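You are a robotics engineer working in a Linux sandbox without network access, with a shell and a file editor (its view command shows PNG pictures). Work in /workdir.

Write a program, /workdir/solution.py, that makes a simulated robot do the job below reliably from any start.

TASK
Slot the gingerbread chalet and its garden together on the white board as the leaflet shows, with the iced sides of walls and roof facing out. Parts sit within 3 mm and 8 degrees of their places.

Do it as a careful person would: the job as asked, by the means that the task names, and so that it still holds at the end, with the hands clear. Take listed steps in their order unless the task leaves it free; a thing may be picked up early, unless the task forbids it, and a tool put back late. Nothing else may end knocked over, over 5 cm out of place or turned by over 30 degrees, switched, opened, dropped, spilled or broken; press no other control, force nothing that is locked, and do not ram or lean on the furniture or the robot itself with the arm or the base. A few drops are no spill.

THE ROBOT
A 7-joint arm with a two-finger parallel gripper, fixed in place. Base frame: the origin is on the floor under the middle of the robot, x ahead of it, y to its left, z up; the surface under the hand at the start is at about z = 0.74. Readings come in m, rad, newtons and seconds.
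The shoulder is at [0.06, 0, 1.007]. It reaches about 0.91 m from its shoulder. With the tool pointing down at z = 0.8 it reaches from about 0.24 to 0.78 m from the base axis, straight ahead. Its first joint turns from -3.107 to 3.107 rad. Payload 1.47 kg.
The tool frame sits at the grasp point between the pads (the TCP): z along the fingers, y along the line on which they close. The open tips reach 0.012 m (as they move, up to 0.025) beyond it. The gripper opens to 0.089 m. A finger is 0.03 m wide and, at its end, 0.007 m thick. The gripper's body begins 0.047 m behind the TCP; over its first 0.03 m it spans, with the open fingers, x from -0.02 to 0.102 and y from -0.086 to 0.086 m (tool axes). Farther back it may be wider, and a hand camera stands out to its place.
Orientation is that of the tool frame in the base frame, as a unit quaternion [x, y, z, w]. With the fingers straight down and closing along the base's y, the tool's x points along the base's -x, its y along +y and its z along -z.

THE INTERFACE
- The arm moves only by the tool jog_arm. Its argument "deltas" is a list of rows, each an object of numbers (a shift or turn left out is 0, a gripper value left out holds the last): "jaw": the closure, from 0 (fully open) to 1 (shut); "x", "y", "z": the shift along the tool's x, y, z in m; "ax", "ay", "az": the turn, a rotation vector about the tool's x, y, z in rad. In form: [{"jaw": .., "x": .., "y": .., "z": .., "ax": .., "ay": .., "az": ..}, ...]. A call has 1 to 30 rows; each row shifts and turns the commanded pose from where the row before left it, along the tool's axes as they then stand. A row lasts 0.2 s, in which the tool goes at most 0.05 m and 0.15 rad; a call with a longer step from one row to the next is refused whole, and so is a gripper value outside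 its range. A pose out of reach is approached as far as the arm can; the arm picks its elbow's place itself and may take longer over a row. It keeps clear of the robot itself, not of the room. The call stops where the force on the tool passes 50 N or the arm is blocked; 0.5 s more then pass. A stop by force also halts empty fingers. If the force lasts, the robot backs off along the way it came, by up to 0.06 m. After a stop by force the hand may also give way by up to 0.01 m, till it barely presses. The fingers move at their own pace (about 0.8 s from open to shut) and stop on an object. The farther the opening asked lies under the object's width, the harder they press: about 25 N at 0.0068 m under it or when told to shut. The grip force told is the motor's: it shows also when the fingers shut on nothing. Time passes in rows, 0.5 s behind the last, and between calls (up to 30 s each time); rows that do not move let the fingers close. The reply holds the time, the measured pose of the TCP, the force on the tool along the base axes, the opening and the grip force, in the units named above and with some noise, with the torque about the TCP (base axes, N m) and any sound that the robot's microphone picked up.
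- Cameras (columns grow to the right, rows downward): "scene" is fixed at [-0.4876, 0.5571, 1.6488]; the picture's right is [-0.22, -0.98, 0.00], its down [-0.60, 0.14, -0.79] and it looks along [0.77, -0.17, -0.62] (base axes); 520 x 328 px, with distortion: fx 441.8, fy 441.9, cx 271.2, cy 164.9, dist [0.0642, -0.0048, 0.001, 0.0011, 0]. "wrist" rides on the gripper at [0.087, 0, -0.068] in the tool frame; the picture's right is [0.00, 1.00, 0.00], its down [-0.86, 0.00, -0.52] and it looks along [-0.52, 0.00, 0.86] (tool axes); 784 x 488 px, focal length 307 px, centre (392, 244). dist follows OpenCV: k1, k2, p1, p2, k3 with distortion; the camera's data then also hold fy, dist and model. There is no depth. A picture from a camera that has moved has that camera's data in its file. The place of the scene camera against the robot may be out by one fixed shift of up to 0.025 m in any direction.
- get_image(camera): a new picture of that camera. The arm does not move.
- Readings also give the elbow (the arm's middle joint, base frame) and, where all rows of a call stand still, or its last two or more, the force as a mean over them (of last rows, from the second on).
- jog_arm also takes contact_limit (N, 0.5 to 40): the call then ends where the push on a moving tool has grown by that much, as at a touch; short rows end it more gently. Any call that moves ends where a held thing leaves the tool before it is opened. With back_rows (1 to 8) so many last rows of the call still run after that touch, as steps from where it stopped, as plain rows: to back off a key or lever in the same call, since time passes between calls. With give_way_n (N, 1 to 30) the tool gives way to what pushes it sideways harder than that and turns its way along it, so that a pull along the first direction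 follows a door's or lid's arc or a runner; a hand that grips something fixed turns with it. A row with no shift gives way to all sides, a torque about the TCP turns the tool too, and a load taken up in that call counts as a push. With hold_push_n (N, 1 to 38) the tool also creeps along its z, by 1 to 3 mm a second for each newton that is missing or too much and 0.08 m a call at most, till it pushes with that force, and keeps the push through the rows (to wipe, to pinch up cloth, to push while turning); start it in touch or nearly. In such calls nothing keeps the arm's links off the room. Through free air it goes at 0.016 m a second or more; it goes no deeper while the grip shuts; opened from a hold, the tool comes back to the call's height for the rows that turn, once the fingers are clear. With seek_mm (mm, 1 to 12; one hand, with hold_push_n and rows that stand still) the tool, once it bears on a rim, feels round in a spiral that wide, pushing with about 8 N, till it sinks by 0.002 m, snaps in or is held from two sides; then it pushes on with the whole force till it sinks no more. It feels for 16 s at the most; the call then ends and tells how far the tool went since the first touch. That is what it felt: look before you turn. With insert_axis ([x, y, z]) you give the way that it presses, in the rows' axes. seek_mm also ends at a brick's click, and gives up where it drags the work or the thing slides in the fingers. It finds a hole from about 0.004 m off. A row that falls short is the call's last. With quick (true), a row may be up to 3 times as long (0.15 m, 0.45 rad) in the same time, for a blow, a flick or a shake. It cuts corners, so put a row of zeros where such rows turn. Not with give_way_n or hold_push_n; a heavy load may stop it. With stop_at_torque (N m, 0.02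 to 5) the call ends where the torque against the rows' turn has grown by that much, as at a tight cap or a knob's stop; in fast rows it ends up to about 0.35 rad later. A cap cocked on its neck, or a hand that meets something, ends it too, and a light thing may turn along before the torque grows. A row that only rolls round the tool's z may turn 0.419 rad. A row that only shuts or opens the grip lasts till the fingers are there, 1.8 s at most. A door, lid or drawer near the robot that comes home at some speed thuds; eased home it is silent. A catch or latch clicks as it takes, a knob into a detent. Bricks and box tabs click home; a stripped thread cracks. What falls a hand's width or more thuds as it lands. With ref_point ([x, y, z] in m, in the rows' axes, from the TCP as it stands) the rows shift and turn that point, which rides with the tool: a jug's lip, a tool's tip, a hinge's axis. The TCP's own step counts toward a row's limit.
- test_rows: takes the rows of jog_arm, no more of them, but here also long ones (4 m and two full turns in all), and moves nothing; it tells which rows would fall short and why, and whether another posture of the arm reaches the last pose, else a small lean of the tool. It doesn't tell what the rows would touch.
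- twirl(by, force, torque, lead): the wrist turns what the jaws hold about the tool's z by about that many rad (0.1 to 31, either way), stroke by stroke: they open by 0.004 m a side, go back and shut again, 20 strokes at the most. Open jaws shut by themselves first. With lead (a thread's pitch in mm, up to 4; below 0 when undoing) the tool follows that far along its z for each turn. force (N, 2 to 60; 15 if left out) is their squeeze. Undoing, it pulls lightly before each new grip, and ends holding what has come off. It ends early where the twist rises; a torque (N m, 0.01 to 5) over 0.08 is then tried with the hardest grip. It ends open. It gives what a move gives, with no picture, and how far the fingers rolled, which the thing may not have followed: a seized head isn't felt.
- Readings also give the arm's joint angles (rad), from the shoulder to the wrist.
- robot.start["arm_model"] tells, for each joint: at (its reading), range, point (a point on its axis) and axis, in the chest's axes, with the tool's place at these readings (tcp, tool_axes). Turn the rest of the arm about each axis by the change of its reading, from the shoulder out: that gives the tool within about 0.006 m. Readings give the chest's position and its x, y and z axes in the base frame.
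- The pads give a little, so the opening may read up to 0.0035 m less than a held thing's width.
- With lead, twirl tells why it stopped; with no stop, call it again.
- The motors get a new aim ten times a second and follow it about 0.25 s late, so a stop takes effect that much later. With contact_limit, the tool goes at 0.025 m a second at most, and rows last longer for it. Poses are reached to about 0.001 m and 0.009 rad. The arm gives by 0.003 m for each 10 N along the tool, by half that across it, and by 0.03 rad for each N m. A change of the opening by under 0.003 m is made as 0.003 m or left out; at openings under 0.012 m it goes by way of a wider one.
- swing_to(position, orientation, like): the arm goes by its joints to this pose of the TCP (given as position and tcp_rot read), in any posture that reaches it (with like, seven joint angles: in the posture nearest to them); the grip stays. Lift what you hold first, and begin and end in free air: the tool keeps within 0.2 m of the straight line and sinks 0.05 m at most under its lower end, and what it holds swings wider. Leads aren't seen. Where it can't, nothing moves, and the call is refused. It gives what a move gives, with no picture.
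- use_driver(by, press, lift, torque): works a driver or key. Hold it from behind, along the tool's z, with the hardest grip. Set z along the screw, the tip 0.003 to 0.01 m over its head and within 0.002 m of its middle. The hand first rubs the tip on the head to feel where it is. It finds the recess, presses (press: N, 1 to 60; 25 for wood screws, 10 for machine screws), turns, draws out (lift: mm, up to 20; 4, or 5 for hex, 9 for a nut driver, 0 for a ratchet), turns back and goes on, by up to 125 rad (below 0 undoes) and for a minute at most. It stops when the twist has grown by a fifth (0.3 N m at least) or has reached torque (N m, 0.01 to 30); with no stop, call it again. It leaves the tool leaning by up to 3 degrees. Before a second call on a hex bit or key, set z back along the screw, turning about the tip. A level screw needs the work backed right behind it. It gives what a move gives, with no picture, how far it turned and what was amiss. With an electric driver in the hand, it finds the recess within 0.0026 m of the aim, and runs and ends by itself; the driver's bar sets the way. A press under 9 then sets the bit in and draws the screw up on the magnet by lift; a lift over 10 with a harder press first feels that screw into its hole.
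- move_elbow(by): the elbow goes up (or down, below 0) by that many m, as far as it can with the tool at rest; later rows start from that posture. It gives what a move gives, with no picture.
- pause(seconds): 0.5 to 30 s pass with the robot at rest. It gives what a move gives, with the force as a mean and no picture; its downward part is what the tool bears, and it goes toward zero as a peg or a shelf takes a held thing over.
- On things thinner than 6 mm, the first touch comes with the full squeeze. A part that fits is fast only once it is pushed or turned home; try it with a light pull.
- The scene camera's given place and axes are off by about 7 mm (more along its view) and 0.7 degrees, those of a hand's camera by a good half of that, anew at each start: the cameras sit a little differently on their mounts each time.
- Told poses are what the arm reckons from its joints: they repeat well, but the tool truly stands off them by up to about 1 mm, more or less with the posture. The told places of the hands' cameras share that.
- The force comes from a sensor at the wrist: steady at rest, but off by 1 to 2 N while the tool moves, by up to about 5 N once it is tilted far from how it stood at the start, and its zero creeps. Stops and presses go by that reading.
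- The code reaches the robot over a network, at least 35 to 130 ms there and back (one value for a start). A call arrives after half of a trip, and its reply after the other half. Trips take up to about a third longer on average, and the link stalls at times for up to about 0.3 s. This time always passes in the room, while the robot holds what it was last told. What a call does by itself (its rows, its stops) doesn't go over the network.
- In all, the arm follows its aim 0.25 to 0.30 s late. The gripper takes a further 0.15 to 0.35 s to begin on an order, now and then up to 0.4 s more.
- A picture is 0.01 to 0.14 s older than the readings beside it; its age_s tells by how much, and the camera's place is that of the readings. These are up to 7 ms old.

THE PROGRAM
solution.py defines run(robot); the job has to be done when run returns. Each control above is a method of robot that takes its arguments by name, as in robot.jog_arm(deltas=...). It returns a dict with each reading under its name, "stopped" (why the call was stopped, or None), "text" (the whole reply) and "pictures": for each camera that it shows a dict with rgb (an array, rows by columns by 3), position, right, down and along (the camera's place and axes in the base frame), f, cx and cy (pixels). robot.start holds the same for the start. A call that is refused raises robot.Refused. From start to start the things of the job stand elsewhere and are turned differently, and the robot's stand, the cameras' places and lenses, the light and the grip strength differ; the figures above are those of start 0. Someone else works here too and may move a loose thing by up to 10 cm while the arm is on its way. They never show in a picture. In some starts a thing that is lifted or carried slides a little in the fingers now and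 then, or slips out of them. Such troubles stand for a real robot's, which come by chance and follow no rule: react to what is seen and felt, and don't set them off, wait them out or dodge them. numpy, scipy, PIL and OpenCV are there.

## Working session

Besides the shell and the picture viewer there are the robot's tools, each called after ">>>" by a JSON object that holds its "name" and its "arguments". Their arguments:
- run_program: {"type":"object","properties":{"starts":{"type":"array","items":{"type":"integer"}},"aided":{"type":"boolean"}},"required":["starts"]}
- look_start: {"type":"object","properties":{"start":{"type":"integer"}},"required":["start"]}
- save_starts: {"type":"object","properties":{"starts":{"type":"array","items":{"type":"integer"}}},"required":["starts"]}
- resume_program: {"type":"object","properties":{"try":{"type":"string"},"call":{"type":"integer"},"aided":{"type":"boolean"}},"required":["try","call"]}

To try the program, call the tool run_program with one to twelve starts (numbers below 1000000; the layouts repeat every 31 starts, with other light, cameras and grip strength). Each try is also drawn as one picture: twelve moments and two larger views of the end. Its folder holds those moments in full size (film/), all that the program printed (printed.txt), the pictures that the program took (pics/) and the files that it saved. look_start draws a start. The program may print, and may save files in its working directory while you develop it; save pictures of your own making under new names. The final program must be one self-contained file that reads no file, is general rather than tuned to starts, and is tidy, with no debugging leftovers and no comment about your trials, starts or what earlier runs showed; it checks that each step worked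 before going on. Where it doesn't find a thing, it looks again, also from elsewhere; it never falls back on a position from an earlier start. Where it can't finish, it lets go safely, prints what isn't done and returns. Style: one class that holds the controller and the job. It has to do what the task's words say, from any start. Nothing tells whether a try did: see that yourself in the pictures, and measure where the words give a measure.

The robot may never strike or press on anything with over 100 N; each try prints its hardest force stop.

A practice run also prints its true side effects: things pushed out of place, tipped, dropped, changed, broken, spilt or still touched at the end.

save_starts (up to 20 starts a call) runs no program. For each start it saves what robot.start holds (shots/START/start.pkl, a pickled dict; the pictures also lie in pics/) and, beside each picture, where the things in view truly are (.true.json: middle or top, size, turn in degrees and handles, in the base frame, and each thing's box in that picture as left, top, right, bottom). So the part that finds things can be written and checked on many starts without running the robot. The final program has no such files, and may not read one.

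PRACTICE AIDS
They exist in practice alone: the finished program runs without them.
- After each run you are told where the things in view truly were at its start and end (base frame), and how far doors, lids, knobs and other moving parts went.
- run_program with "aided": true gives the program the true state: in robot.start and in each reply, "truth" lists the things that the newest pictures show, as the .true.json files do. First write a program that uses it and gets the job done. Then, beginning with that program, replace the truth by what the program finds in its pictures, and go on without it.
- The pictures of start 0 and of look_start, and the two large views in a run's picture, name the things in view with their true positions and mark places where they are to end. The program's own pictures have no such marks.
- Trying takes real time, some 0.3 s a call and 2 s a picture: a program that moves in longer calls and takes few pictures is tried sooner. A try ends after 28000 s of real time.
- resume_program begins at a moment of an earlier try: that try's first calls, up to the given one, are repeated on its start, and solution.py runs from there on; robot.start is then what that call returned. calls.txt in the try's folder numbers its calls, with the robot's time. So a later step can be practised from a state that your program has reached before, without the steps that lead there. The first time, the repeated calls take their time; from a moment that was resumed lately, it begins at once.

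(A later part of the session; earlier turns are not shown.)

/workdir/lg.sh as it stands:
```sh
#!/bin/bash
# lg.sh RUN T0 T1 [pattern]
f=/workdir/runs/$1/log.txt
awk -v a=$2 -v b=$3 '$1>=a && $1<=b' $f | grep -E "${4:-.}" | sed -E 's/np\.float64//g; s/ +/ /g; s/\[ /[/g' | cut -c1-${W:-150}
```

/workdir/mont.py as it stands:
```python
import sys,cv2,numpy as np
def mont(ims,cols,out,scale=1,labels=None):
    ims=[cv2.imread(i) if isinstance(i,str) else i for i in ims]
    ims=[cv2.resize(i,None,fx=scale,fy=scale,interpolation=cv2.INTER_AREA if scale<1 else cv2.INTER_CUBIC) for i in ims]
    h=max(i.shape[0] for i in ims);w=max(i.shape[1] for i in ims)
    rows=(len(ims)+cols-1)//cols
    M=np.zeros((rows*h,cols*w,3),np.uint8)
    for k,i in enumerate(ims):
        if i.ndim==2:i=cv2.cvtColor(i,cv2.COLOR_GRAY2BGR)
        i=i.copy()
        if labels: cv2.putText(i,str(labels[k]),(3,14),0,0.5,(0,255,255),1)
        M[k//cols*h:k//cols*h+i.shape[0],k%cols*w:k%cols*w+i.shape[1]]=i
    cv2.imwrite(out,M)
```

```bash
cd /workdir && cat src/20_look.py
```

```text
    # ------------------------------------------------------------------ seeing

    @staticmethod
    def told_camera(picture):
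        u, _, v = np.linalg.svd(np.c_[picture["right"], picture["down"], picture["along"]])
        return pose(picture["position"], u @ v)

    def look(self):
        reply = self.robot.get_image(camera="wrist")
        self.truth = reply.get('truth')  #DEV
        picture = reply["pictures"]["wrist"]
        self.note_tool(self.told_camera(picture) @ inv(self.mount))
        view = make_view(picture, self.tool @ self.mount @ self.mount_error, self.tool, self.opening)
        if self.white is None:
            self.white = white_of(view)
        self.shots = getattr(self, 'shots', 0) + 1  #DEV
        __import__('pickle').dump(dict(rgb=view.rgb, f=view.f, cx=view.centre[0], cy=view.centre[1], camera=view.camera, tool=self.tool, opening=self.opening, white=self.white, truth=self.truth, things=[(t.kind, t.pose, t is self.held, t.base and t.base.kind) for t in self.things]), open(f'view{self.shots:03d}.pkl', 'wb'))  #DEV
        self.log('view', self.shots)  #DEV
        return read_colours(view, self.white)

    def look_at(self, point, distance, turn, tilt):
        """A view of the point from that far; tilt 0 keeps the tool upright, more tilt looks further outward."""
        while True:
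            R = downward(azimuth(point) + turn) @ rot(0, tilt, 0)
            goal = within_reach(pose(point - distance * R @ self.mount[:3, 2] - R @ self.mount[:3, 3], R))
            if tilt < 0.15 or cramp(goal) < 0.3:
                break
            tilt -= 0.1
        self.mind_posture()
        self.travel(goal, roughly=True)
        return self.look()

    def close_views(self, point):
        """Views of a place from all four sides, as far as the arm gets there."""
        return [self.look_at(point, 0.27, turn, tilt)
                for turn, tilt in ((PI / 2, 0.05), (PI, 0.0), (PI, 1.0), (1.5 * PI, 0.05))]

    def group(self, thing):
        """The thing with all that is slotted together with it; the rack or board comes last."""
        root = thing.base or thing
        return [t for t in self.things if t.base is root] + [root]

    def lost_house(self):
        """The board and what is built on it, as long as they are missing."""
        return next((group for group in self.missing if group[-1] is self.board), [])

    def wanted(self):
        """The missing groups; no part is looked for while the house is missing."""
        return [self.lost_house()] if self.lost_house() else list(self.missing)

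    def shift(self, things, change):
        for thing in things:
            thing.pose = change @ thing.pose

    def board_sightings(self):
        """Rough places of the board, from the fixed camera and then from a sweep of the wrist camera."""
        for az in (None, -1.0, -0.3, 0.4, 1.1, 1.8):
            if az is None:
                picture = self.robot.get_image(camera="scene")["pictures"]["scene"]
                view = make_view(picture, self.told_camera(picture))
            else:
                view = self.look_at(polar(az, 0.45, self.table), 0.45, PI, 0.45)
            for score, frame in detect([resting("board")], [read_colours(view, white_of(view))],
                                       polar(0, 0, self.table), 0.75, [], 4, 0.01)[:2]:
                if score > LEAST_MERIT["board"]:
                    yield np.r_[frame[:2, 3], self.table]

    def find_board(self):
        """Looks at the board from above and tells its front from its back by the slots."""
        layout = [resting("board")]
        for place in self.board_sightings():
            for distance, turn in ((0.30, PI), (0.36, PI / 2)):
                self.white = None
                view = self.look_at(place, distance, turn, 0.2)
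                for score, frame in detect(layout, [view], place, 0.15, [], 3, 0.01)[:1]:
                    ways = [frame @ layout[0].pose @ pose(R=rot(0, 0, yaw)) for yaw in (0, PI)]
                    self.log('board', score, [round(slot_darkness(M, view), 2) for M in ways])  #DEV
                    if score > LEAST_MERIT["board"]:
                        self.board = thing_of("board", max(ways, key=lambda M: slot_darkness(M, view)))
                        self.things = [self.board]
                        return view
        raise Trouble("the board is not in sight")

    def calibrate(self, views):
        """Finds how the camera really sits on the hand from the views that show the board."""
        sightings = []
        for view in views:
            fit = fit_edges([self.board], self.board.pose, [view], [0.012] * 3 + [0.02] * 3,
                            [0.02, 0.014, 0.007, 0.003, MM])
            fit = fit_edges(moved([self.board], fit.change), fit.frame, [view], [0.02] * 3 + [0.05] * 3, [MM, MM])
            fit.seen = inv(view.camera) @ fit.frame
            if fit.count > 120 and fit.support > 0.6:
                sightings.append((view.camera, fit))
        if len(sightings) < 4:
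            raise Trouble("too few views show the board")
        error, board, misfit = hand_eye(sightings, self.board.pose)
        self.log('calibrated', untwist(error) * 1000, misfit)  #DEV
        if np.median(misfit) > 2.5:
            raise Trouble("the views of the board disagree")
        self.mount_error = self.mount_error @ error
        for view in views:
            view.camera = view.camera @ error
        self.board.pose = board
        self.table = board[2, 3] - 16.5 * MM

    def survey(self):
        """Calibrates the camera and finds all the parts."""
        views = [self.find_board()]
        centre = self.board.pose[:3, 3]
        az = azimuth(centre)
        for point, distance, turn, tilt in ((centre, 0.24, 1.5 * PI, 0.0),
                                            (polar(az - 0.4, 0.52, self.table), 0.38, 1.5 * PI, 0.45),
                                            (polar(az - 0.75, 0.50, self.table), 0.38, PI, 0.55),
                                            (centre, 0.24, PI / 2, 0.45),
                                            (polar(az + 0.35, 0.52, self.table), 0.38, PI / 2, 0.45),
                                            (polar(az + 0.65, 0.48, self.table), 0.38, PI, 0.55),
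                                            (polar(az - 0.1, 0.60, self.table), 0.38, PI, 0.7)):
            views.append(self.look_at(point, distance, turn, tilt))
        self.calibrate(views)
        self.missing = [new_group(kind) for kind in KIT]
        self.search(views, centre, 0.65, first=True)
        self.sweep()
        self.read_icing(self.things, views)
        self.surveyed = True
        for t in self.things: self.log(t.kind, middle(t), self.versus(t))  #DEV

    def candidates(self, group, views, centre, radius):
        """Where the views suggest that a missing group is: (merit, its things), the best first."""
        kind, found = group[-1].kind, []
        rise = 3 * MM if kind in SMALL else 0.0
        keep = 4 if len(group) > 1 else 14 if radius > 0.2 else 6
        for layout in layouts(group):
            for score, frame in detect(layout, views, np.r_[centre[:2], self.table + rise], radius, self.things,
                                       keep, 1.5 * MM + 1.5 * rise):
                things = moved(layout, frame)
                if not any(t.kind == kind and norm(middle(t) - middle(things[-1])) < 0.028 for t in self.things):
                    found.append((score / LEAST_MERIT[kind], things))
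        return sorted(found, key=lambda entry: -entry[0])

    def adopt(self, group, things):
        """Counts a missing group as found where these things were seen."""
        self.shift(group, things[-1].pose @ inv(group[-1].pose))
        self.things += group
        self.missing = without(self.missing, [group])

    def free_slots(self, kind):
        """The racks, each with its slots in which a part of this kind could be stood."""
        for rack in (t for t in self.things if t.kind == ("fir_rack" if kind in FIRS else "wall_rack")):
            slots = PARKING if kind in SMALL else [seat(*at) for part, *at in RACKS[rack.kind] if part == kind]
            yield rack, [s for s in slots if all(norm(t.seat[:3, 3] - s[:3, 3]) > 0.03 for t in self.group(rack)[:-1])]

    def find_part(self, part, views, place, radius):
        """How sure the views are of a missing part near a place, and the part there; it may have slid into a slot."""
        bases = [*self.free_slots(part.kind), (self.board, self.open_seats(part.kind))] if self.surveyed else []
        slots = [(base, s @ pose([along * MM, 0, 0])) for base, seats in bases for s in seats
                 for along in (range(-20, 21, 4) if part.kind in SMALL and base is not self.board else [0])
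                 if norm(level(apply(base.pose, s[:3, 3]) - place)) < radius + 0.03]
        score, things = detect_loose(part.kind, views, place, radius, self.things, [base.pose @ s for base, s in slots])
        part.base, part.seat = None, None
        if score > 1:
            part.face_down = part.kind == "plank" and not icing_on(things[0], 1, views, self.things)[1]
            self.log('  face down', part.face_down, getattr(icing_on, 'last', 0))  #DEV
            for base, s in slots:
                off = inv(base.pose @ s) @ things[0].pose
                if base is not self.board and norm(off[:3, 3]) < 3 * MM and off[2, 2] > 0.99:
                    part.base, part.seat = base, s @ off
                elif norm(off[:3, 3]) < 2.2 * MM and off[2, 2] > 0.997 and not part.face_down:
                    part.base, part.seat = base, s
        return score, things

    def confirm(self, group, place, radius):
        """Looks closely about a place, and again at what shows there off the middle; True if the group is found."""
        root = group[-1]
        for last in (False, True):
            place = np.r_[place[:2], self.table]
            points = cloud(self.things + self.lost_house())
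            top = points[norm(level(points - place)) < 0.05, 2].max(initial=self.table)
            views = self.close_views(place + UP * max(0.02, top - self.table - 0.04))
            if root.kind in HANDLING:
                score, things = self.find_part(root, views, place, radius)
            else:
                score, things = (self.candidates(group, views, place, radius) + [(0.0, None)])[0]
            self.log('  confirm', root.kind, score, things and middle(things[-1]), things and things[-1].pose[2, :3], things and self.versus(things[-1]), root.base and root.base.kind)  #DEV
            centred = last or score < 0.4 or norm(level(middle(things[-1]) - place)) < 0.04
            if score > 1 and (centred or root.kind not in SMALL):
                self.adopt(group, things)
                self.read_icing([root], views)
                return True
            if centred:
                return False
            place, radius = middle(things[-1]), 0.04

    def search(self, views, centre, radius, first=False):
        """Searches the views for the missing things; all but clear first sightings of big things get a closer look."""
        for group in self.wanted():
            kind, tried = group[-1].kind, []
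            for score, things in self.candidates(group, views, centre, radius):
                place = middle(things[-1])
                if score < 0.35 or len(tried) >= (3 if first else 1):
                    break
                if any(norm(place - other) < 0.04 for other in tried):
                    continue
                self.log('search', kind, score, place)  #DEV
                tried.append(place)
                if first and score > 1.25 and kind not in SMALL:
                    self.adopt(group, things)
                    break
                if self.confirm(group, place, 0.06):
                    break

    def sweep(self):
        """Looks over the whole table, piece by piece, and then all round the house, as long as something is missing."""
        az = azimuth(self.board.pose[:3, 3])
        for offset, (radius, tilt) in itertools.product((-0.4, 0.1, -0.9, 0.6, 1.1, -1.4), ((0.7, 0.9), (0.36, 0.3))):
            if self.missing:
                point = polar(np.clip(az + offset, -1.7, 1.7), radius, self.table)
                self.search([self.look_at(point, 0.33, PI + side, tilt) for side in (-0.4, 0.4)], point, 0.3)
        for x, y in ((0, -0.07), (0.1, 0.025), (0, 0.12), (-0.1, 0.025)):
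            for group in self.wanted():
                self.confirm(group, apply(self.board.pose, [x, y, 0]), 0.12)

    def read_icing(self, parts, views):
        """Turns each wall and gable in the rack, as it is known, so that its iced face is on its -y side."""
        unread = [t for t in parts if t.kind in ICED and t.base is not self.board]
        for aside in (None, 0.09, -0.09):
            if aside is not None and unread:
                rack = (unread[0].base or unread[0]).pose
                turn = (np.arctan2(rack[1, 1], rack[0, 1]) - azimuth(rack[:3, 3]) - PI / 2) % PI + PI / 2
                views = [self.look_at(apply(rack, [aside, 0, 0.02]), 0.3, turn, -0.15)]
            for part in list(unread):
                side = iced_side(part, views, without(self.things, [part]))
                self.log('icing', part.kind, side, [(icing_on(part, s, views, without(self.things, [part]))[0], round(float(getattr(icing_on, 'last', 0)), 1)) for s in (-1, 1)])  #DEV
                if side:
                    part.pose = part.pose @ pose(R=rot(0, 0, PI * (side > 0)))
                    unread = without(unread, [part])

    def track(self, thing, views):
        """Refines where a thing is, with its group; False if the views don't show it near there.

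        In the hand's shadow colours fade, and edges alone have to do."""
        group = self.group(thing)
        root, others = group[-1], without(self.things, group)
        kind, frame = root.kind, pose(middle(root), rot(0, 0, np.arctan2(root.pose[1, 0], root.pose[0, 0])))
        rise = 0.2 * MM if kind in SMALL else 0.7 * MM
        for reach, margin in ((5 * MM, 0.0), (14 * MM, 0.1)):
            fit = fit_edges(group, frame, views, [reach / 2, reach / 2, rise, 0.003, 0.003, 6 * reach],
                            [reach, reach / 2, 2 * MM, MM], others)
            if kind in LEAST_SUPPORT:
                there = fit.count > 60 and fit.support > LEAST_SUPPORT[kind] + margin
            else:
                shown = [discounting(view, others) for view in views]
                coloured = merit(moved(group, fit.change), shown, others, fit) > 0.4 * LEAST_MERIT[kind]
                there = fit.support > (0.6 if coloured else 0.73) + margin
            self.log('track', kind, untwist(inv(frame) @ fit.frame) * 1000, fit.count, fit.crosswise, fit.support, there and ends_agree(kind, fit))  #DEV
            if there and ends_agree(kind, fit):
                self.shift(group, fit.change)
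                return True
        return False

    def relocate(self, thing):
        """Counts a thing that is no longer where it was as missing and looks for it."""
        group = self.group(thing)
        self.things = without(self.things, group)
        group = next((lost for lost in self.missing if lost[-1] is group[-1]), group)
        self.missing = without(self.missing, [group]) + [group]
        if not self.confirm(group, middle(group[-1]), 0.15):
            self.sweep()
        if self.lost_house():
            raise Lost("board")

    def measure_grip(self, view, first, touched):
        """Refines how the held part sits in the fingers: it may have slid down, or turned where it touched something.

        A flat part shows only edge on, where a turn looks like a slide; no turn is looked for then."""
        part, others = self.held, without(self.things, [self.held])
        hanging = rot(0, np.arctan2(-self.tool[2, 0], -self.tool[2, 2]), 0)
        frame = self.tool @ pose(UP * (tip_length(self.opening) - 0.008), hanging)
        roll = 0.04 if part.kind == "toadstool" else 0.006
        pitch = 0.04 if part.kind in SMALL and touched else 0.004 if part.kind in FIRS else 0.015
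        turns = (0, -0.1, 0.1) if touched and part.kind not in ICED + FIRS else (0,)

        def fit(z, turn, spread):
            start = frame @ twist([0, 0, z, 0, turn, 0])
            model = thing_of(part.kind, start @ inv(frame) @ self.tool @ self.grip)
            found = fit_edges([model], start, [view], spread, [2 * MM, MM, MM], others)
            slide = np.abs(untwist(inv(frame) @ found.frame)) @ [20, 0, 10, 0, 0, 0]
            found.pose, found.score, found.slide = found.change @ model.pose, found.support + found.crosswise, slide
            return found

        best = fit(0, 0, [0.6 * MM, 0.7 * MM, 0.4 * MM, roll, pitch, 0.008] if first
                   else [0.2 * MM, 0.3 * MM, MM, roll, pitch, 0.004])
        self.log('grip', untwist(inv(frame) @ best.frame) * 1000, best.count, best.support, best.crosswise, best.swell * 1000)  #DEV
        if best.score < 1.55:
            loosely = [0.6 * MM, 0.7 * MM, 3 * MM, roll, 0.05 if len(turns) > 1 else pitch, 0.008]
            slid = max((fit(z * MM, turn, loosely) for z in range(-8, 21, 4) for turn in turns),
                       key=lambda f: f.score - f.slide)
            self.log('  slid?', untwist(inv(frame) @ slid.frame) * 1000, slid.support, slid.crosswise, slid.swell * 1000, slid.score - slid.slide > best.score + 0.2)  #DEV
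            if slid.score - slid.slide > best.score + 0.2:
                best = slid
        if not ends_agree(part.kind, best):
            raise Trouble(f"the {part.kind} is not held as it should be")
        part.pose, self.grip = best.pose, inv(self.tool) @ best.pose

    def measure_seat(self, view, kind, base, place):
        """Where a seat of the board or rack is, going by the parts that carry a part of this kind."""
        if not self.track(base, [view]):
            raise Astray(base)
        frame = base.pose @ place
        carriers = [t for t in self.things if t.base is base and t.kind == HANDLING[kind].carrier
                    and norm(t.pose[:3, 3] - frame[:3, 3]) < 0.11]
        if not carriers:
            return frame
        fit = fit_edges(carriers, frame, [view], [0.5 * MM] * 3 + [0.004] * 3, [1.5 * MM, MM],
                        without(self.things, carriers))
        self.log('anchor', untwist(inv(frame) @ fit.frame) * 1000, fit.count, fit.support)  #DEV
        return fit.frame

    def sits(self, part, frame, views, support, allowance):
        """Whether the views show a part down in its seat at this frame."""
        way, others = HANDLING[part.kind], without(self.things, [part])
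        starts = [lifted(frame, height) for height in np.arange(0, max(way.guided, way.short) + 5 * MM, 3 * MM)]
        fits = [fit_edges([thing_of(part.kind, M)], M, views, [MM, MM, 2 * MM, 0.03, 0.03, 0.015],
                          [3 * MM, 2 * MM, MM], others) for M in starts]
        fit = max(fits, key=lambda f: f.support - 10 * abs((inv(frame) @ f.frame)[2, 3]))
        self.log('  misfit', part.kind, untwist(inv(frame) @ fit.frame) * 1000, fit.count, [round(float(f.support), 2) for f in fits], self.versus(thing_of(part.kind, frame)))  #DEV
        off = untwist(inv(frame) @ fit.frame)
        return (fit.support > support and ends_agree(part.kind, fit)
                and off[2] < allowance and norm(off[3:5]) < allowance / 0.045)
```

```bash
cd /workdir && cat src/10_motion.py
```

```text
SHOULDER = np.array([0.06, 0.0, 1.007])
TABLE_GUESS = 0.74
STRAIGHT = 0.645
ROOM = 4.5 * MM
SLANT = 0.06
SCATTER = 0.4 * MM


def azimuth(p):
    return np.arctan2(p[1] - SHOULDER[1], p[0] - SHOULDER[0])


def radius_of(p):
    return norm(level(p - SHOULDER))


def polar(az, radius, z):
    return np.array([SHOULDER[0] + radius * np.cos(az), SHOULDER[1] + radius * np.sin(az), z])


def lean_and_heading(R):
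    """Splits tool axes into a lean (rotation vector) and the heading of the upright tool."""
    axis = np.array([R[1, 2], -R[0, 2], 0.0])
    lean = unit(axis) * np.arctan2(norm(axis), -R[2, 2])
    x = rot(-lean) @ R[:3, 0]
    return lean, np.arctan2(-x[1], -x[0])


def winding(M):
    """The heading counted from the outward direction; the last joint is centred at pi."""
    return (lean_and_heading(M)[1] - azimuth(M[:3, 3])) % (2 * PI)


def stretch(M):
    """Distance from the shoulder to the wrist at this tool pose; the arm is straight at 0.65."""
    flange = M[:3, 3] - 0.247 * M[:3, 2] - SHOULDER
    along = flange @ M[:3, 2]
    return np.hypot(along, norm(flange - along * M[:3, 2]) - 0.076)


def within_reach(M):
    """The pose, drawn toward the robot as far as the arm needs."""
    while stretch(M) > STRAIGHT - 5 * MM and radius_of(M[:3, 3]) > 0.3:
        M = shifted(M, -2 * MM * unit(level(M[:3, 3] - SHOULDER)))
    return M


def cramp(M):
    """Above zero where the wrist comes too near the robot's body, or so near to straight that it may turn over."""
    flange = M[:3, 3] - 0.247 * M[:3, 2] - SHOULDER
    tilt = np.arctan2(M[:3, 2] @ unit(level(flange)), -M[2, 2])
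    out, up = norm(level(flange)) - 0.076 * np.cos(tilt), flange[2] - 0.076 * np.sin(tilt)
    span = np.hypot(out, up)
    bend = 1.35 + np.arctan2(up, out) - np.arccos(np.clip((span + 0.0347 / span) / 0.7024, -1, 1)) - tilt
    nearest = min(radius_of(p) for p in apply(M, [(0, 0, -0.25), (0.1, 0, -0.07)]))
    return max((0.22 - nearest) / 0.05, (0.3 - bend) / 0.15)


def strain(M):
    """How awkward a tool pose is for the arm; infinite if it is out of reach."""
    if stretch(M) > STRAIGHT:
        return np.inf
    return sum(max(0.0, x) ** 2 for x in ((stretch(M) - 0.61) / 0.025, (abs(winding(M) - PI) - 2.0) / 0.55, cramp(M)))


def trespass(M, area):
    """A cost for a hand that sticks out of the area that is known to be clear."""
    corners = apply(M, list(itertools.product((-0.04, 0.11), (-0.06, 0.06), (-0.06,))))
    return (max(0.0, *(beyond(area, corner) - 0.04 for corner in corners)) / 0.05) ** 2


def repetition(M, blocked):
    """A cost for a grip that is much like one on the way to which the hand met something."""
    return sum(5 * (M[:3, 1] @ other[:3, 1]) ** 8 for other in blocked if norm(M[:3, 3] - other[:3, 3]) < 0.025)


def cheapest(plans):
    return min(filter(None, plans), key=lambda plan: plan.cost, default=None)


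class Trouble(Exception):
    """A step did not work out."""


class Lost(Trouble):
    """A thing does not show anywhere."""

    def __init__(self, kind):
        super().__init__(f"no {kind} is in sight")


class Astray(Trouble):
    """A thing is not where it was."""

    def __init__(self, thing):
        super().__init__(f"the {thing.kind} is not where it was")
        self.thing = thing


class ChaletBuilder:
    def __init__(self, robot):
        self.robot, self.arm = robot, robot.start["arm_model"]
        self.things, self.board, self.missing, self.vacant, self.blocked = [], None, [], [], []
        self.held = self.held_width = self.grip = self.origin = None
        self.note(robot.start)
        self.aim, self.doubt = self.tool.copy(), SCATTER ** 2
        self.mount = inv(self.tool) @ self.told_camera(robot.start["pictures"]["wrist"])
        self.mount_error = np.eye(4)
        self.table = TABLE_GUESS
        self.white, self.surveyed = None, False

    # ------------------------------------------------------------------ moving

    def note(self, reply):
        self.reply = reply
        self.note_tool(pose(reply["position"], Rotation.from_quat(reply["tcp_rot"]).as_matrix()))
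        self.opening, self.squeeze = reply["opening"], reply["finger_force"]
        self.force = np.array(reply.get("mean force", reply["ft_force"]))
        self.joints = np.array(reply["joint angles"])

    def note_tool(self, M):
        self.tool = M
        if self.held is not None:
            self.held.pose = M @ self.grip

    def rows(self, path, step, turn):
        """Rows that lead from the commanded pose through the poses of the path, and where each ends."""
        rows, ends, at = [], [], self.aim
        for goal in path:
            shift, spin = goal[:3, 3] - at[:3, 3], rotvec(inv(at) @ goal)
            count = max(1, int(np.ceil(max(norm(shift) / step, norm(spin) / turn) - 1e-6)))
            for _ in range(count):
                rows.append(dict(zip(("x", "y", "z", "ax", "ay", "az"),
                                     map(float, np.r_[shift @ at[:3, :3], spin] / count))))
                at = pose(at[:3, 3] + shift / count, at[:3, :3] @ rot(spin / count))
                ends.append(at)
        return rows, ends

    def move(self, *path, step=0.04, turn=0.14, limit=None, settle=0):
        """Follows the path; False if a touch, a lost part or the arm's reach ended it early."""
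        rows, ends = self.rows(path, step, turn)
        length = sum(norm([r["x"], r["y"], r["z"]]) + 0.2 * norm([r["ax"], r["ay"], r["az"]]) for r in rows)
        rows += [{}] * settle
        options = {} if limit is None else dict(contact_limit=float(limit))
        for first in range(0, len(rows), 30):
            self.note(self.robot.jog_arm(deltas=rows[first:first + 30], **options))
            if self.reply["stopped"] or "out of reach" in self.reply["text"]:
                self.log('EARLY', self.reply["stopped"], [l for l in self.reply["text"].split('\n') if 'reach' in l], self.joints, self.opening * 1000, self.squeeze)  #DEV
                self.aim, self.doubt = self.tool.copy(), MM ** 2
                return False
        self.follow(ends[-1], length)
        return True

    def follow(self, aim, length):
        """Keeps the reckoned command true: it drifts on long ways, while each landing only scatters about it."""
        self.doubt += 4e-6 * length
        gain = self.doubt / (self.doubt + SCATTER ** 2)
        self.aim, self.doubt = aim @ twist(gain * untwist(inv(aim) @ self.tool)), self.doubt * (1 - gain)

    def set_jaw(self, opening):
        self.note(self.robot.jog_arm(deltas=[dict(jaw=float(np.clip(1 - opening / FULL, 0, 1)))]))

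    def rest(self):
        self.note(self.robot.pause(seconds=0.5))

    def creep(self, goal, way, limit, leeway=0.0):
        """Goes along the way to the goal in short steps until the push passes the limit; returns what is left.

        At a slanting touch it steps aside, within the leeway, instead of going on."""
        def left(M):
            return (goal[:3, 3] - M[:3, 3]) @ way

        self.rest()
        free, asides, first = self.force, 0, goal[:3, 3]
        for _ in range(2 * int(left(self.tool) / MM) + 12):
            if norm(self.force - free) > 0.4:
                self.rest()
            load = self.force - free
            push = -load @ way
            side = load + push * way
            self.log('  creep', left(self.tool) * 1000, (goal[:3, 3] - self.tool[:3, 3] - left(self.tool) * way) * 1000, load, self.squeeze, 'm' * ('mean force' in self.reply))  #DEV
            if norm(load) < 0.4:
                free = free + 0.2 * load
            if left(self.tool) < 0.3 * MM:
                break
            aside = shifted(goal, 0.45 * MM * unit(side))
            if asides < 3 and norm(side) > max(0.45, 0.25 * push) and norm(aside[:3, 3] - first) < leeway:
                goal, step, asides = aside, 0.0, asides + 1
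            elif push > limit:
                break
            else:
                step, asides = 0.9 * MM, 0
            if not self.move(shifted(goal, way * (step - left(self.aim)))):
                break
        return left(self.tool)

    def hang(self, M):
        """How far the hand and what it holds reach below the TCP at this pose."""
        points = [hand_corners(M, self.opening)]
        if self.held is not None:
            points.append(apply(M @ self.grip, self.held.shape.points))
        return M[2, 3] - np.vstack(points)[:, 2].min()

    def safe_height(self, goal):
        """The height at which the hand can go from here to the goal over everything on the table."""
        top = cloud(without(self.things + self.lost_house(), [self.held]))[:, 2].max(initial=self.table + 0.105)
        return top + 0.025 + max(self.hang(self.aim), self.hang(goal))

    def route(self, goal, height):
        """Up and round the robot to above the goal; the last joint never passes its stop."""
        start = self.aim
        (lean0, _), (lean1, _) = lean_and_heading(start), lean_and_heading(goal)
        turn0, turn1 = winding(start), winding(goal)
        if abs(self.joints[6]) > PI / 2:
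            turn0 = PI - self.joints[6] + wrap(turn0 - PI + self.joints[6])
        a, b = (np.array([azimuth(M[:3, 3]), radius_of(M[:3, 3]), max(M[2, 3], height), turn, *lean])
                for M, turn, lean in ((start, turn0, lean0), (goal, turn1, lean1)))
        d = b - a
        count = int(np.ceil(max(np.hypot(d[0] * max(a[1], b[1]), norm(d[1:3])) / 0.039,
                                (abs(d[0] + d[3]) + norm(d[4:])) / 0.135, 1)))
        return [within_reach(pose(polar(*s[:3]), rot(s[4:]) @ downward(s[0] + s[3])))
                for s in a + np.linspace(0, 1, count + 1)[:, None] * d]

    def travel(self, goal, roughly=False):
        """Goes over everything to above the goal, by way of the plain posture if the arm's joints run out."""
        for fresh_posture in (False, True):
            if fresh_posture:
                self.take_posture()
            if self.move(*self.route(goal, self.safe_height(goal)), settle=2):
                return
            if self.reply["stopped"]:
                self.check_hold()
                raise Trouble("the arm was stopped on its way")
        if not roughly:
            raise Trouble("the arm does not get there")

    def descend(self, goal, part=None):
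        """Goes to a pose that should be free, stopping at a touch, which casts doubt on the place of the part."""
        if self.move(goal, step=0.01, limit=4, settle=1):
            return
        if part is None:
            self.check_hold()
            raise Trouble("something is in the way")
        self.blocked.append(goal)
        part.base, part.seat = None, None
        raise Astray(part)

    def tool_at(self, joints):
        """The tool's pose at these joint angles."""
        M = pose(self.reply["chest position"])
        for point, axis, turn in zip(self.arm["point"], self.arm["axis"], joints - self.arm["at"]):
            M = M @ pose(point, rot(turn * np.array(axis))) @ pose(-np.array(point))
        return M @ pose(self.arm["tcp"], np.transpose(self.arm["tool_axes"]))

    def take_posture(self):
        """Swings the arm, a little at a time and with the hand kept high, to its plain posture with the elbow up."""
        self.move(within_reach(shifted(self.aim, UP * max(0.0, self.table + 0.33 - self.aim[2, 3]))))
        plain = np.array([azimuth(self.tool[:3, 3]), -0.2, 0.0, 1.96, 0.0, 1.39, 0.0])
        shares = np.linspace(0, 1, int(np.abs(plain - self.joints).max() / 0.5) + 2)[1:, None]
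        paths = [self.joints + shares * (plain - self.joints) - np.sin(PI * shares) * np.eye(7)[1] * back
                 for back in (0.0, 0.2, 0.4, 0.6)]
        for joints in max(paths, key=lambda path: min(self.table + 0.26, *(self.tool_at(q)[2, 3] for q in path))):
            goal = self.tool_at(joints)
            with contextlib.suppress(self.robot.Refused):
                self.note(self.robot.swing_to(position=goal[:3, 3].tolist(), like=joints.tolist(),
                                              orientation=Rotation.from_matrix(goal[:3, :3]).as_quat().tolist()))
            self.log('  swung', joints, self.joints, self.tool[:3, 3])  #DEV
        self.aim, self.doubt = self.tool.copy(), MM ** 2
        self.log('POSTURE', self.joints)  #DEV

    def mind_posture(self):
        """Goes back to the plain posture if the elbow or the wrist has wandered far from it."""
        if abs(wrap(self.joints[0] - azimuth(self.tool[:3, 3]))) > 1.0 or self.joints[5] < 0:
            self.take_posture()

    def log(self, *a):  #DEV
        with open('log.txt', 'a') as f:  #DEV
            print(self.reply['t'], *[np.round(x, 2) if isinstance(x, (np.ndarray, float)) else x for x in a], file=f)  #DEV

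    def versus(self, thing):  #DEV
        names = dict(wall='side wall', gable='gable', plank='plank', beam='beam', red_fir='red-dot', white_fir='white-dot', chimney='chimney', toadstool='toadstool', board='board')  #DEV
        true = [t for t in self.truth or [] if names.get(thing.kind, '?') in t['name']]  #DEV
        if not true: return '?'  #DEV
        t = min(true, key=lambda t: norm(middle(thing) - t['centre']))  #DEV
        return f"err {np.round((middle(thing) - t['centre']) * 1000, 1)} tilt {t['tilt']} yaw {t['yaw']}"  #DEV
```

```bash
cd /workdir && cat src/30_plan.py; ./lg.sh 042_start21 0 200 | tail -40 | cut -c1-220
```

```text
    # ------------------------------------------------------------------ planning

    def outline_with(self, extra):
        """The outline, seen from above, round the things, the places where planks lay and some extra points."""
        points = np.vstack([cloud(self.things)[::5], *extra] + [spot[:3, 3] for spot in self.vacant])
        return cv2.convexHull(points[:, :2].astype(np.float32))

    def clear_area(self):
        """The area between the robot and the things, where nothing unknown stands."""
        return self.outline_with([SHOULDER])

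    def crowding(self, M, opening, points, axis, least):
        """A cost for the hand's nearness to the points as it comes along the axis; infinite if it won't fit."""
        low = hand_corners(M, opening)[:, 2] - self.table
        if low.min() < 0.5 * MM or low[16:].min() < 4 * MM:
            return np.inf
        gap = 1.0
        for back in [0 * axis, 0.015 * axis, 0.04 * axis] + [SLANT * axis + 0.03 * UP] * int(axis[2] < 0.95):
            gap = min(gap, clearance(shifted(M, back), opening, points))
            if gap < least:
                return np.inf
        return (max(0.0, 4 * MM - gap) / (2 * MM)) ** 2

    def comes_free(self, part, axis):
        """Whether nothing hangs over a part in this direction; straight up, only other parts can."""
        points, normals = np.moveaxis(part.shape.faces, 1, 0)
        points = apply(part.pose, spread_out(points[normals @ part.pose[:3, :3].T @ axis > 0.2], 60)) + 6 * MM * axis
        others = [t for t in without(self.things, [part]) if t.kind in HANDLING or axis[2] < 0.999]
        return unhidden(middle(part) + axis, points, others).all()

    def takes(self, part, options):
        """Those of the grips that have room to take the part and to draw it out, roughly the best first."""
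        area, around = self.clear_area(), cloud(self.things)
        around = around[norm(around - middle(part)) < 0.18]
        straight = [upward(part)] * int(upward(part)[2] > 0.6 and self.comes_free(part, upward(part)))
        options = [(cost + strain(M) + trespass(M, area) + repetition(M, self.blocked), M, width)
                   for cost, M, width in options]
        options = [option for option in options if option[0] < np.inf]
        for cost, M, width in sorted(options, key=lambda option: option[0]):
            backward = M[2, 2] > -0.9 if part.kind in SMALL else upward(part)[2] < 0.95
            for axis in straight + [-M[:3, 2]] * int(backward):
                crowding = self.crowding(M, width + 2 * ROOM, around, axis, MM)
                if crowding < np.inf and self.comes_free(part, axis):
                    grip = inv(M) @ part.pose
                    yield Record(part=part, cost=cost, crowding=crowding, grip=grip, width=width, axis=axis)
                    break

    def best_takes(self, part, options):
        return sorted(itertools.islice(self.takes(part, options), 12), key=lambda take: take.cost + take.crowding)

    def plan(self, part, base, seats):
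        """The best way to take the part to one of the seats of the board or rack, or None."""
        way, area, scene = HANDLING[part.kind], self.clear_area(), cloud(without(self.things, [part]))
        turns = [np.eye(3)] if part.kind in ICED else spins(part.kind)[::2 if part.kind == "toadstool" else 1]
        ends = []
        for place in seats:
            frame = base.pose @ place
            near = scene[(norm(scene - frame[:3, 3]) < 0.2) & (scene[:, 2] > frame[2, 3] - 0.04)]
            ends += [(place, pose(R=turn), frame, near) for turn in turns]
        best, least_rest = Record(cost=np.inf), 0.0
        for take in self.takes(part, () if part.face_down else grips(part)):
            if take.cost + least_rest >= best.cost:
                break
            puts = [frame @ turn @ inv(take.grip) for _, turn, frame, _ in ends]
            doubts = [6 if base is self.board else 2 * abs(put[:3, 1] @ base.pose[:3, 0]) for put in puts]
            totals = [take.cost + take.crowding + strain(put) + trespass(put, area) + steep(take) * doubt
                      for put, doubt in zip(puts, doubts)]
            for k in np.argsort(totals):
                place, turn, frame, near = ends[k]
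                if totals[k] + least_rest >= best.cost:
                    break
                for short in np.arange(0, way.short + MM / 2, MM):
                    rest = self.crowding(shifted(puts[k], frame[:3, 2] * short), take.width + 2 * ROOM, near,
                                         frame[:3, 2], 0.4 * MM)
                    if rest < np.inf:
                        rest = min(rest, 1.5) + 2.5 * short / way.entry
                        if totals[k] + rest < best.cost:
                            least_rest = 0.8 * rest if way.short else 0.0
                            best = Record(cost=totals[k] + rest, take=take, base=base, seat=place, turn=turn,
                                          short=short)
                        break
        return best if best.cost < np.inf else None

    def plan_parking(self, part):
        """The best way to stand a loose part in a free slot of a rack, or None."""
        return cheapest(self.plan(part, rack, slots) for rack, slots in self.free_slots(part.kind)
                        if slots and part.base is None)

    def plan_onward(self, part):
        """The best way to take a part to its seat, or else to a rack, out of which it comes more easily."""
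        direct = self.plan(part, self.board, self.open_seats(part.kind))
        parking = self.plan_parking(part) if direct is None or direct.cost > 7.5 else None
        if parking:
            parking.cost += 4
        return cheapest([direct, parking])

    def prospect(self, part):
        """A cost for getting on with a loose part from where it is, straight away or else by lifting it out."""
        if part.face_down:
            ways = [take.cost + take.crowding for take in self.takes(part, turning_grips(part))]
        else:
            ways = [plan.cost for plan in [self.plan_onward(part)] if plan]
        if ways:
            return min(ways)
        return next((25 + take.cost + take.crowding for take in self.takes(part, rough_grips(part))), np.inf)

    def spots(self, part):
        """Level frames on which a part may be laid: where planks lay before, or on the emptied rack of the walls."""
        racks = [t.pose for t in self.things if t.kind == "wall_rack" and len(self.group(t)) == 1 and part.kind in LONG]
        return [frame @ pose(R=rot(0, 0, k * PI / 4)) for frame in self.vacant + racks for k in range(8)]

    def room_to_lay(self, part, M, path, width):
        """A cost for laying the part at this pose with the hand on this path; infinite if there is no room."""
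        laid, points, area = thing_of(part.kind, M), cloud(without(self.things, [part])), self.clear_area()
        points = points[norm(points - M[:3, 3]) < 0.25]
        cost = max(strain(put) + trespass(put, area) for put in path)
        beside = points[points[:, 2] > cloud([laid])[:, 2].min() + 2 * MM]
        if cost == np.inf or outline_gap(laid, beside) < (0.03 if part.kind in SMALL else 0.01):
            return np.inf
        return cost + max(self.crowding(put, width + 2 * ROOM, points, UP, 0.5 * MM) for put in path)

    def plan_stopover(self, part, anyway):
        """A take, and a pose on a free spot from which the part goes on more easily; None if there is none."""
        start, onward = part.pose, None if anyway else self.plan_onward(part)
        best = (onward.cost - 2 if onward else np.inf, None)
        for take in self.best_takes(part, rough_grips(part))[:1 if onward else None]:
            loosed, laid = laying(take)
            for spot in self.spots(part):
                part.pose = spot @ laid
                cost = self.room_to_lay(part, spot @ loosed, [spot @ loosed @ inv(take.grip)], take.width)
                if cost < best[0]:
                    best = min(best, (cost + self.prospect(part), (take, spot @ loosed)), key=lambda option: option[0])
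            part.pose = start
            if best[1]:
                return best[1]

    def plan_turnover(self, plank):
        """A take, a spot and the hand's path over it for turning a plank face up; None if there is none."""
        for take in self.best_takes(plank, turning_grips(plank)):
            cost, spot = min(((self.room_to_lay(plank, spot, turning_path(spot), take.width), spot)
                              for spot in self.spots(plank)), key=lambda option: option[0], default=(np.inf, None))
            if cost < np.inf:
                return take, spot

    def small_ones_by(self, part, gap):
        """The loose small parts that stand on the part or within the gap of it."""
        return [t for t in without(self.things, [part])
                if t.kind in SMALL and t.base is None and outline_gap(part, cloud([t])) < gap]

    def neighbours(self, part):
        """The firs and loose small parts that may be in the way of taking a part, the nearest first."""
        firs = [t for t in without(self.things, [part]) if t.kind in FIRS and t.base is not self.board]
        gaps = [(outline_gap(part, cloud([t])), t) for t in firs + self.small_ones_by(part, 0.05)]
        return [t for gap, t in sorted(gaps, key=lambda entry: entry[0]) if gap < 0.05]

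    def fingering(self, part, shift):
        """A pose, leaning as little as may be, in which the closed tips bear on a lying part.

        They hook a corner into a hole if there is one, and else rest with an edge on its middle."""
        skin, points, options = cloud([part]), cloud(without(self.things, [part])), []
        points = points[norm(points - middle(part)) < 0.36]
        yaw = np.arctan2(part.pose[1, 0] - part.pose[0, 1], part.pose[0, 0] + part.pose[1, 1])
        holes = HOLES.get(part.kind, []) * int(part.pose[2, 2] > 0.7)
        for along, pitch in list(itertools.product(holes, (0.3, -0.3))) or [(0.0, 0.0)]:
            spot = middle(part) + along * MM * part.pose[:3, 0]
            spot[2] = skin[norm(level(skin - spot)) < 9 * MM, 2].max()
            for turn, lean in itertools.product(np.arange(8) * PI / 4, np.radians(np.r_[15:55:5, -15:-55:-5])):
                R = downward(yaw + turn) @ rot(lean, 0, 0) @ rot(0, pitch, 0)
                tips = hand_corners(pose(R=R), 0.0)[:16]
                M = pose(spot - tips[tips[:, 2] < tips[:, 2].min() + MM].mean(0), R)
                options.append((abs(lean) + 1.5 * abs(np.sin(turn)) + strain(shifted(M, UP * 0.02)), M))
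        best = (np.inf, None)
        for cost, M in sorted(options, key=lambda option: option[0]):
            for share, axis in ((0, -M[:3, 2]), (0.5, -M[:3, 2]), (1, UP)):
                if cost < best[0]:
                    cost += self.crowding(shifted(M, share * shift), 0.0, points, axis, 2 * MM)
            best = min(best, (cost, M), key=lambda option: option[0])
        return best[1]

    def plan_drag(self, part):
        """A shift over free ground, among the other things, that makes a lying part easier to take; or None."""
        start, points, heights = part.pose, cloud(without(self.things, [part])), cloud([part])[:, 2]
        if heights.max() > self.table + 0.045 or np.ptp(heights) > 0.028:
            return None
        points = points[(points[:, 2] > heights.min() + 2 * MM) & (points[:, 2] < heights.max() + 4 * MM)]
        inward, best = unit(level(SHOULDER - middle(part))), (self.prospect(part) - 1, None)
        least, ground, flat = min(outline_gap(part, points), 0.008), self.outline_with([]), start
        if part.kind in LONG and 0.7 < start[2, 2] < 0.995:
            flat = shifted(resting(part.kind, rot(0, 0, np.arctan2(start[1, 0], start[0, 0]))).pose,
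                           np.r_[middle(part)[:2], self.table])
        for angle in sorted(np.arange(-7, 9) * PI / 8, key=abs):
            for steps in range(1, 13):
                shift = 0.01 * steps * rot(0, 0, angle) @ inward
                part.pose = shifted(start, shift)
                if outline_gap(part, points) < least - MM or beyond(ground, middle(part)) > 0 or 0.15 * steps > best[0]:
                    break
                part.pose = shifted(flat, shift)
                cost = self.prospect(part) + 0.15 * steps if steps % 2 == 0 else np.inf
                part.pose = start
                if cost < best[0] and self.fingering(part, shift) is not None:
                    best = (cost, shift)
        part.pose = start
        return best[1]
125.8 white_fir [0.56 0.1 0.79] err [-0.3 1. 1.1] tilt 0 yaw -83.0
125.8 red_fir [0.57 0.03 0.79] err [-0.5 1.5 1.4] tilt 0 yaw -83.0
125.8 white_fir [0.58 -0.03 0.78] err [0.4 1.1 0.8] tilt 0 yaw -83.0
125.8 fir_rack [0.57 0.03 0.75] ?
125.8 plank [0.53 -0.31 0.74] err [0.9 0.7 0.1] tilt 0 yaw 7.0
125.8 plank [0.43 -0.33 0.74] err [0.3 0.5 0.5] tilt 0 yaw -3.0
125.8 plank [0.3 -0.31 0.74] err [1. 1. 0.6] tilt 0 yaw -1.0
125.8 plank [0.35 -0.34 0.74] err [0.5 1.3 0.4] tilt 0 yaw -173.0
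125.8 beam [0.71 -0.36 0.75] err [0.2 1.1 0.5] tilt 0 yaw 166.0
125.8 chimney [0.63 -0.26 0.76] err [0.5 1.4 -0.4] tilt 0 yaw 148.0
125.8 toadstool [0.65 0.06 0.76] err [0.2 1.5 0.8] tilt 0 yaw 10.0
125.8 DRAG [-0.05 0.03 0. ]
136.1 view 18
136.1 track beam [-0.13 0.29 0.32 0.25 -0.19 -0.22] 128 0.91 0.96 True
146.4 creep 13.82 [-0.06 -0.08 0. ] [0. 0. 0.] 21.4 m
147.3 creep 12.72 [-0.06 -0.08 0. ] [0. -0.05 0.2 ] 22.1 
148.1 creep 11.82 [-0.06 -0.18 0. ] [0.1 -0.14 0.16] 22.0 
149.0 creep 12.02 [-0.06 -0.18 0. ] [0.08 -0.11 0.13] 21.5 
149.9 creep 10.82 [0.24 0.02 0. ] [0.06 -0.09 0.1 ] 22.0 
150.8 creep 9.82 [0.04 -0.18 0. ] [-0.05 0.03 0.08] 21.0 
151.6 creep 8.82 [0.04 -0.08 0. ] [0.06 -0.18 -0.03] 21.4 
152.5 creep 7.82 [0.14 -0.08 0. ] [0.05 0.06 0.17] 21.0 
153.4 creep 6.82 [0.04 -0.28 0. ] [0.04 -0.05 0.04] 21.8 
154.2 creep 6.92 [-0.06 -0.28 0. ] [0.03 -0.04 0.03] 22.1 
155.1 creep 6.22 [-0.06 -0.08 0. ] [0.02 -0.03 0.32] 22.1 
157.1 creep 5.82 [-0.06 -0.18 0. ] [-0.22 0.33 1.74] 21.6 m
159.1 creep 5.72 [-0.06 -0.18 0. ] [-0.98 0.61 3.51] 21.7 m
163.3 creep 13.99 [-0.03 -0.23 0. ] [0. 0. 0.] 21.5 m
164.1 creep 12.79 [-0.23 -0.13 0. ] [0. -0.01 0.15] 22.3 
165.0 creep 13.09 [-0.23 -0.03 0. ] [-0.1 -0.11 0.22] 22.1 
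167.0 creep 12.49 [-0.43 -0.03 0. ] [-0.35 0.01 2.21] 22.5 m
169.0 creep 12.49 [-0.43 -0.03 0. ] [-0.99 0.23 3.99] 21.9 m
173.2 creep 13.21 [0.71 0.55 0. ] [0. 0. 0.] 21.5 m
175.2 creep 13.21 [0.61 0.55 0. ] [0.32 -0.44 1.8 ] 21.4 m
177.2 creep 13.21 [0.61 0.55 0. ] [-0.62 -0.08 3.65] 22.1 m
183.3 view 19
187.1 view 20
189.4 view 21
194.0 view 22
194.0 confirm beam 0.02 [0.67 -0.36 0.74] [0.07 0.1 0.99] err [-11. -52. -152.5] tilt 20 yaw -26.0 None
```

```bash
cd /workdir && ./lg.sh 042_start21 180 260 | grep -v creep | head -40 | cut -c1-220; sed -n 1,80p src/07_kit.py; ls runs/042_start21/pics | head -50 | tail -32 | tr '\n' ' '; cat pm.py
```

```text
183.3 view 19
187.1 view 20
189.4 view 21
194.0 view 22
194.0 confirm beam 0.02 [0.67 -0.36 0.74] [0.07 0.1 0.99] err [-11. -52. -152.5] tilt 20 yaw -26.0 None
211.2 view 23
211.2 track plank [-0.67 -0.27 0.56 -0.15 -0.52 -1.15] 198 0.98 0.9 True
211.2 pick err [0.5 -0.2 1.1] tilt 0 yaw -3.0
216.5 view 24
216.5 track plank [-0.12 0.15 -0.18 0.05 1.22 -1.08] 190 0.88 0.89 True
216.5 pick err [0.3 -0.3 0.9] tilt 0 yaw -3.0
224.6 clasp 30.5 3.3 [0.16 0.15 0.09]


def handling(carrier, width, pinch, height, depths, spins, entry, guided, slides=(0,), short=0.0):
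    """How a part is gripped and fitted, from millimetres.

    The fingers close to pinch under its width, reach one of the depths below the given height and may
    slide along it.  It looks the same in so many spins.  It meets its carrier at entry above its seat,
    stands by itself from guided above it on, and may be let go short of it if the fingers have no room."""
    return Record(carrier=carrier, width=width * MM, pinch=pinch * MM, point=UP * height * MM,
                  depths=np.array(depths) * MM, spins=spins, entry=entry * MM, guided=guided * MM,
                  slides=np.array(slides) * MM, short=short * MM)


HANDLING = dict(wall=handling("board", 8, 0.8, 52, (22, 13), 2, 9, 4.5),
                gable=handling("wall", 8, 0.8, 92, (33, 27), 2, 52, 20),
                plank=handling("gable", 30.7, 2.0, 8, (6.5,), 2, 9, 4.5, (0, -8, 8, -16, 16), 7),
                beam=handling("gable", 18, 1.9, 13, (6,), 2, 9, 4.5, (0, -8, 8, -16, 16), 3),
                chimney=handling("beam", 21, 1.6, 27, (14, 9), 4, 9, 4.5, (0, -8, 8)),
                red_fir=handling("board", 6, 1.3, 64, (35, 28), 2, 9, 4.5),
                white_fir=handling("red_fir", 6, 1.3, 64, (13,), 2, 64, 25, short=16),
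                toadstool=handling("board", 26, 1.8, 21.5, (11,), 24, 9, 4.5, (0, -8, 8)))
SMALL = dict(chimney=np.radians(86), toadstool=np.radians(73))
ICED, LONG, FIRS = ("wall", "gable"), ("plank", "beam"), ("red_fir", "white_fir")
FIR_RESTS = [(PI / 2, 0, 0), (0, 0, 0), (0, np.radians(105.6), 0)]
RESTS = {"plank": [(0, 0, 0)], "beam": [(0, 0, 0)], "white_fir": FIR_RESTS, "red_fir": FIR_RESTS + [(0, 0.464, 0)],
         **{kind: [(0, 0, 0), (0, tilt, 0), (PI, 0, 0)] for kind, tilt in SMALL.items()}}
LEANS = np.radians([0, 15, -15, 29, -29, 48, -48, 4, -4, 8, -8, 21, -21, 38, -38])
CELL, BRANCHES, ROOF = 2 * MM, 39 * MM, 50 * MM
TURNING = np.radians(55)
DOTS = np.array([(-21, 0, 5), (21, 0, 5)]) * MM
HOLES = dict(plank=[-GABLE_Y, GABLE_Y], beam=[0.0])
PAD_CORNER = np.array([-13, 0, 23.2]) * MM
KIT = ["wall_rack", "fir_rack", "plank", "plank", "plank", "plank", "beam", "chimney", "toadstool"]
LEAST_MERIT = dict(board=0.27, wall_rack=0.33, fir_rack=0.33, wall=0.2, gable=0.2, plank=0.2, beam=0.4, chimney=0.3,
                   red_fir=0.3, white_fir=0.3, toadstool=0.3)
LEAST_SUPPORT = dict(board=0.58, wall_rack=0.6, fir_rack=0.82)
LEAST_CROSSWISE = dict(plank=0.55, beam=0.55, wall_rack=0.4, fir_rack=0.35)


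def seat(x, y, z, yaw=0.0, slope=0.0):
    return pose(np.array([x, y, z]) * MM, rot(0, slope, 0) @ rot(0, 0, yaw))


STEPS = [("side walls", "wall", [seat(s * WALL_X, HOUSE_Y, 0, s * PI / 2) for s in (-1, 1)]),
         ("gables", "gable", [seat(0, HOUSE_Y - GABLE_Y, 0), seat(0, HOUSE_Y + GABLE_Y, 0, PI)]),
         *[(f"{row} roof planks", "plank", [seat(s * x, HOUSE_Y, z, PI / 2, s * PITCH) for s in (-1, 1)])
           for row, (x, z) in zip(("lower", "upper"), PEGS)],
         ("ridge beam", "beam", [seat(0, HOUSE_Y, RIDGE_Z, PI / 2)]),
         ("chimney", "chimney", [seat(0, HOUSE_Y, RIDGE_Z + 13)]),
         ("red-dotted fir halves", "red_fir", [seat(s * 97, -62, 0) for s in (-1, 1)]),
         ("white-dotted fir halves", "white_fir", [seat(s * 97, -62, 0, PI / 2) for s in (-1, 1)]),
         ("toadstool", "toadstool", [seat(36, -72, 0)])]
PARKING = [seat(0, y, 0) for y in (-67.5, 22.5, 67.5)]
NUDGES = np.array([(0, 0, 0), (1, 0, 0), (-1, 0, 0), (0, 0.9, 0), (0, -0.9, 0), (0, 0, 1), (0, 0, -1), (2, 0, 0),
                   (-2, 0, 0)]) * [MM, MM, 0.011]


def middle(thing):
    return apply(thing.pose, thing.shape.middle)


def cloud(things):
    return np.vstack([apply(t.pose, t.shape.points) for t in things] + [np.zeros((0, 3))])


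def same(one, other):
    """Whether two sightings are of one thing."""
    return one.kind == other.kind and norm(middle(one) - middle(other)) < 7 * MM


def ends_agree(kind, fit):
    """Whether the edges across a long thing fit too; those along it would do so wherever it had slid lengthwise."""
    return fit.crosswise >= LEAST_CROSSWISE.get(kind, 0.0)


def lifted(M, height):
    """The pose moved along its own z."""
    return M @ pose(UP * height)


029_wrist.json 029_wrist.png 031_wrist.json 031_wrist.png 034_wrist.json 034_wrist.png 036_wrist.json 036_wrist.png 039_wrist.json 039_wrist.png 041_wrist.json 041_wrist.png 044_wrist.json 044_wrist.png 046_wrist.json 046_wrist.png 049_wrist.json 049_wrist.png 051_wrist.json 051_wrist.png 054_wrist.json 054_wrist.png 059_wrist.json 059_wrist.png 104_wrist.json 104_wrist.png 107_wrist.json 107_wrist.png 109_wrist.json 109_wrist.png 111_wrist.json 111_wrist.png import glob,os,sys,re,cv2,numpy as np
from mont import mont
def pics(run):
    fs=sorted(glob.glob(f'/workdir/runs/{run}/pics/*.png'),key=lambda f:int(os.path.basename(f).split('_')[0]))
    cs=[l.split() for l in open(f'/workdir/runs/{run}/calls.txt') if 'get_image' in l]
    fs=fs[-len(cs):]
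    return [(int(c[0]),float(c[1]),f) for c,f in zip(cs,fs)]
if __name__=='__main__':
    run,t0,t1=sys.argv[1],float(sys.argv[2]),float(sys.argv[3]);s=float(sys.argv[4]) if len(sys.argv)>4 else .4
    every=int(sys.argv[5]) if len(sys.argv)>5 else 1
    P=[p for p in pics(run) if t0<=p[1]<=t1][::every]
    ims=[np.clip(cv2.imread(p[2])*1.4,0,255).astype(np.uint8) for p in P]
    mont(ims,max(1,int(1600/(784*s))),'/workdir/v/a.png',s,[f'{p[0]}@{p[1]}' for p in P]);print(len(P))
```

```bash
cd /workdir && python3 pm.py 042_start21 130 215 0.65
```

```text
6
```

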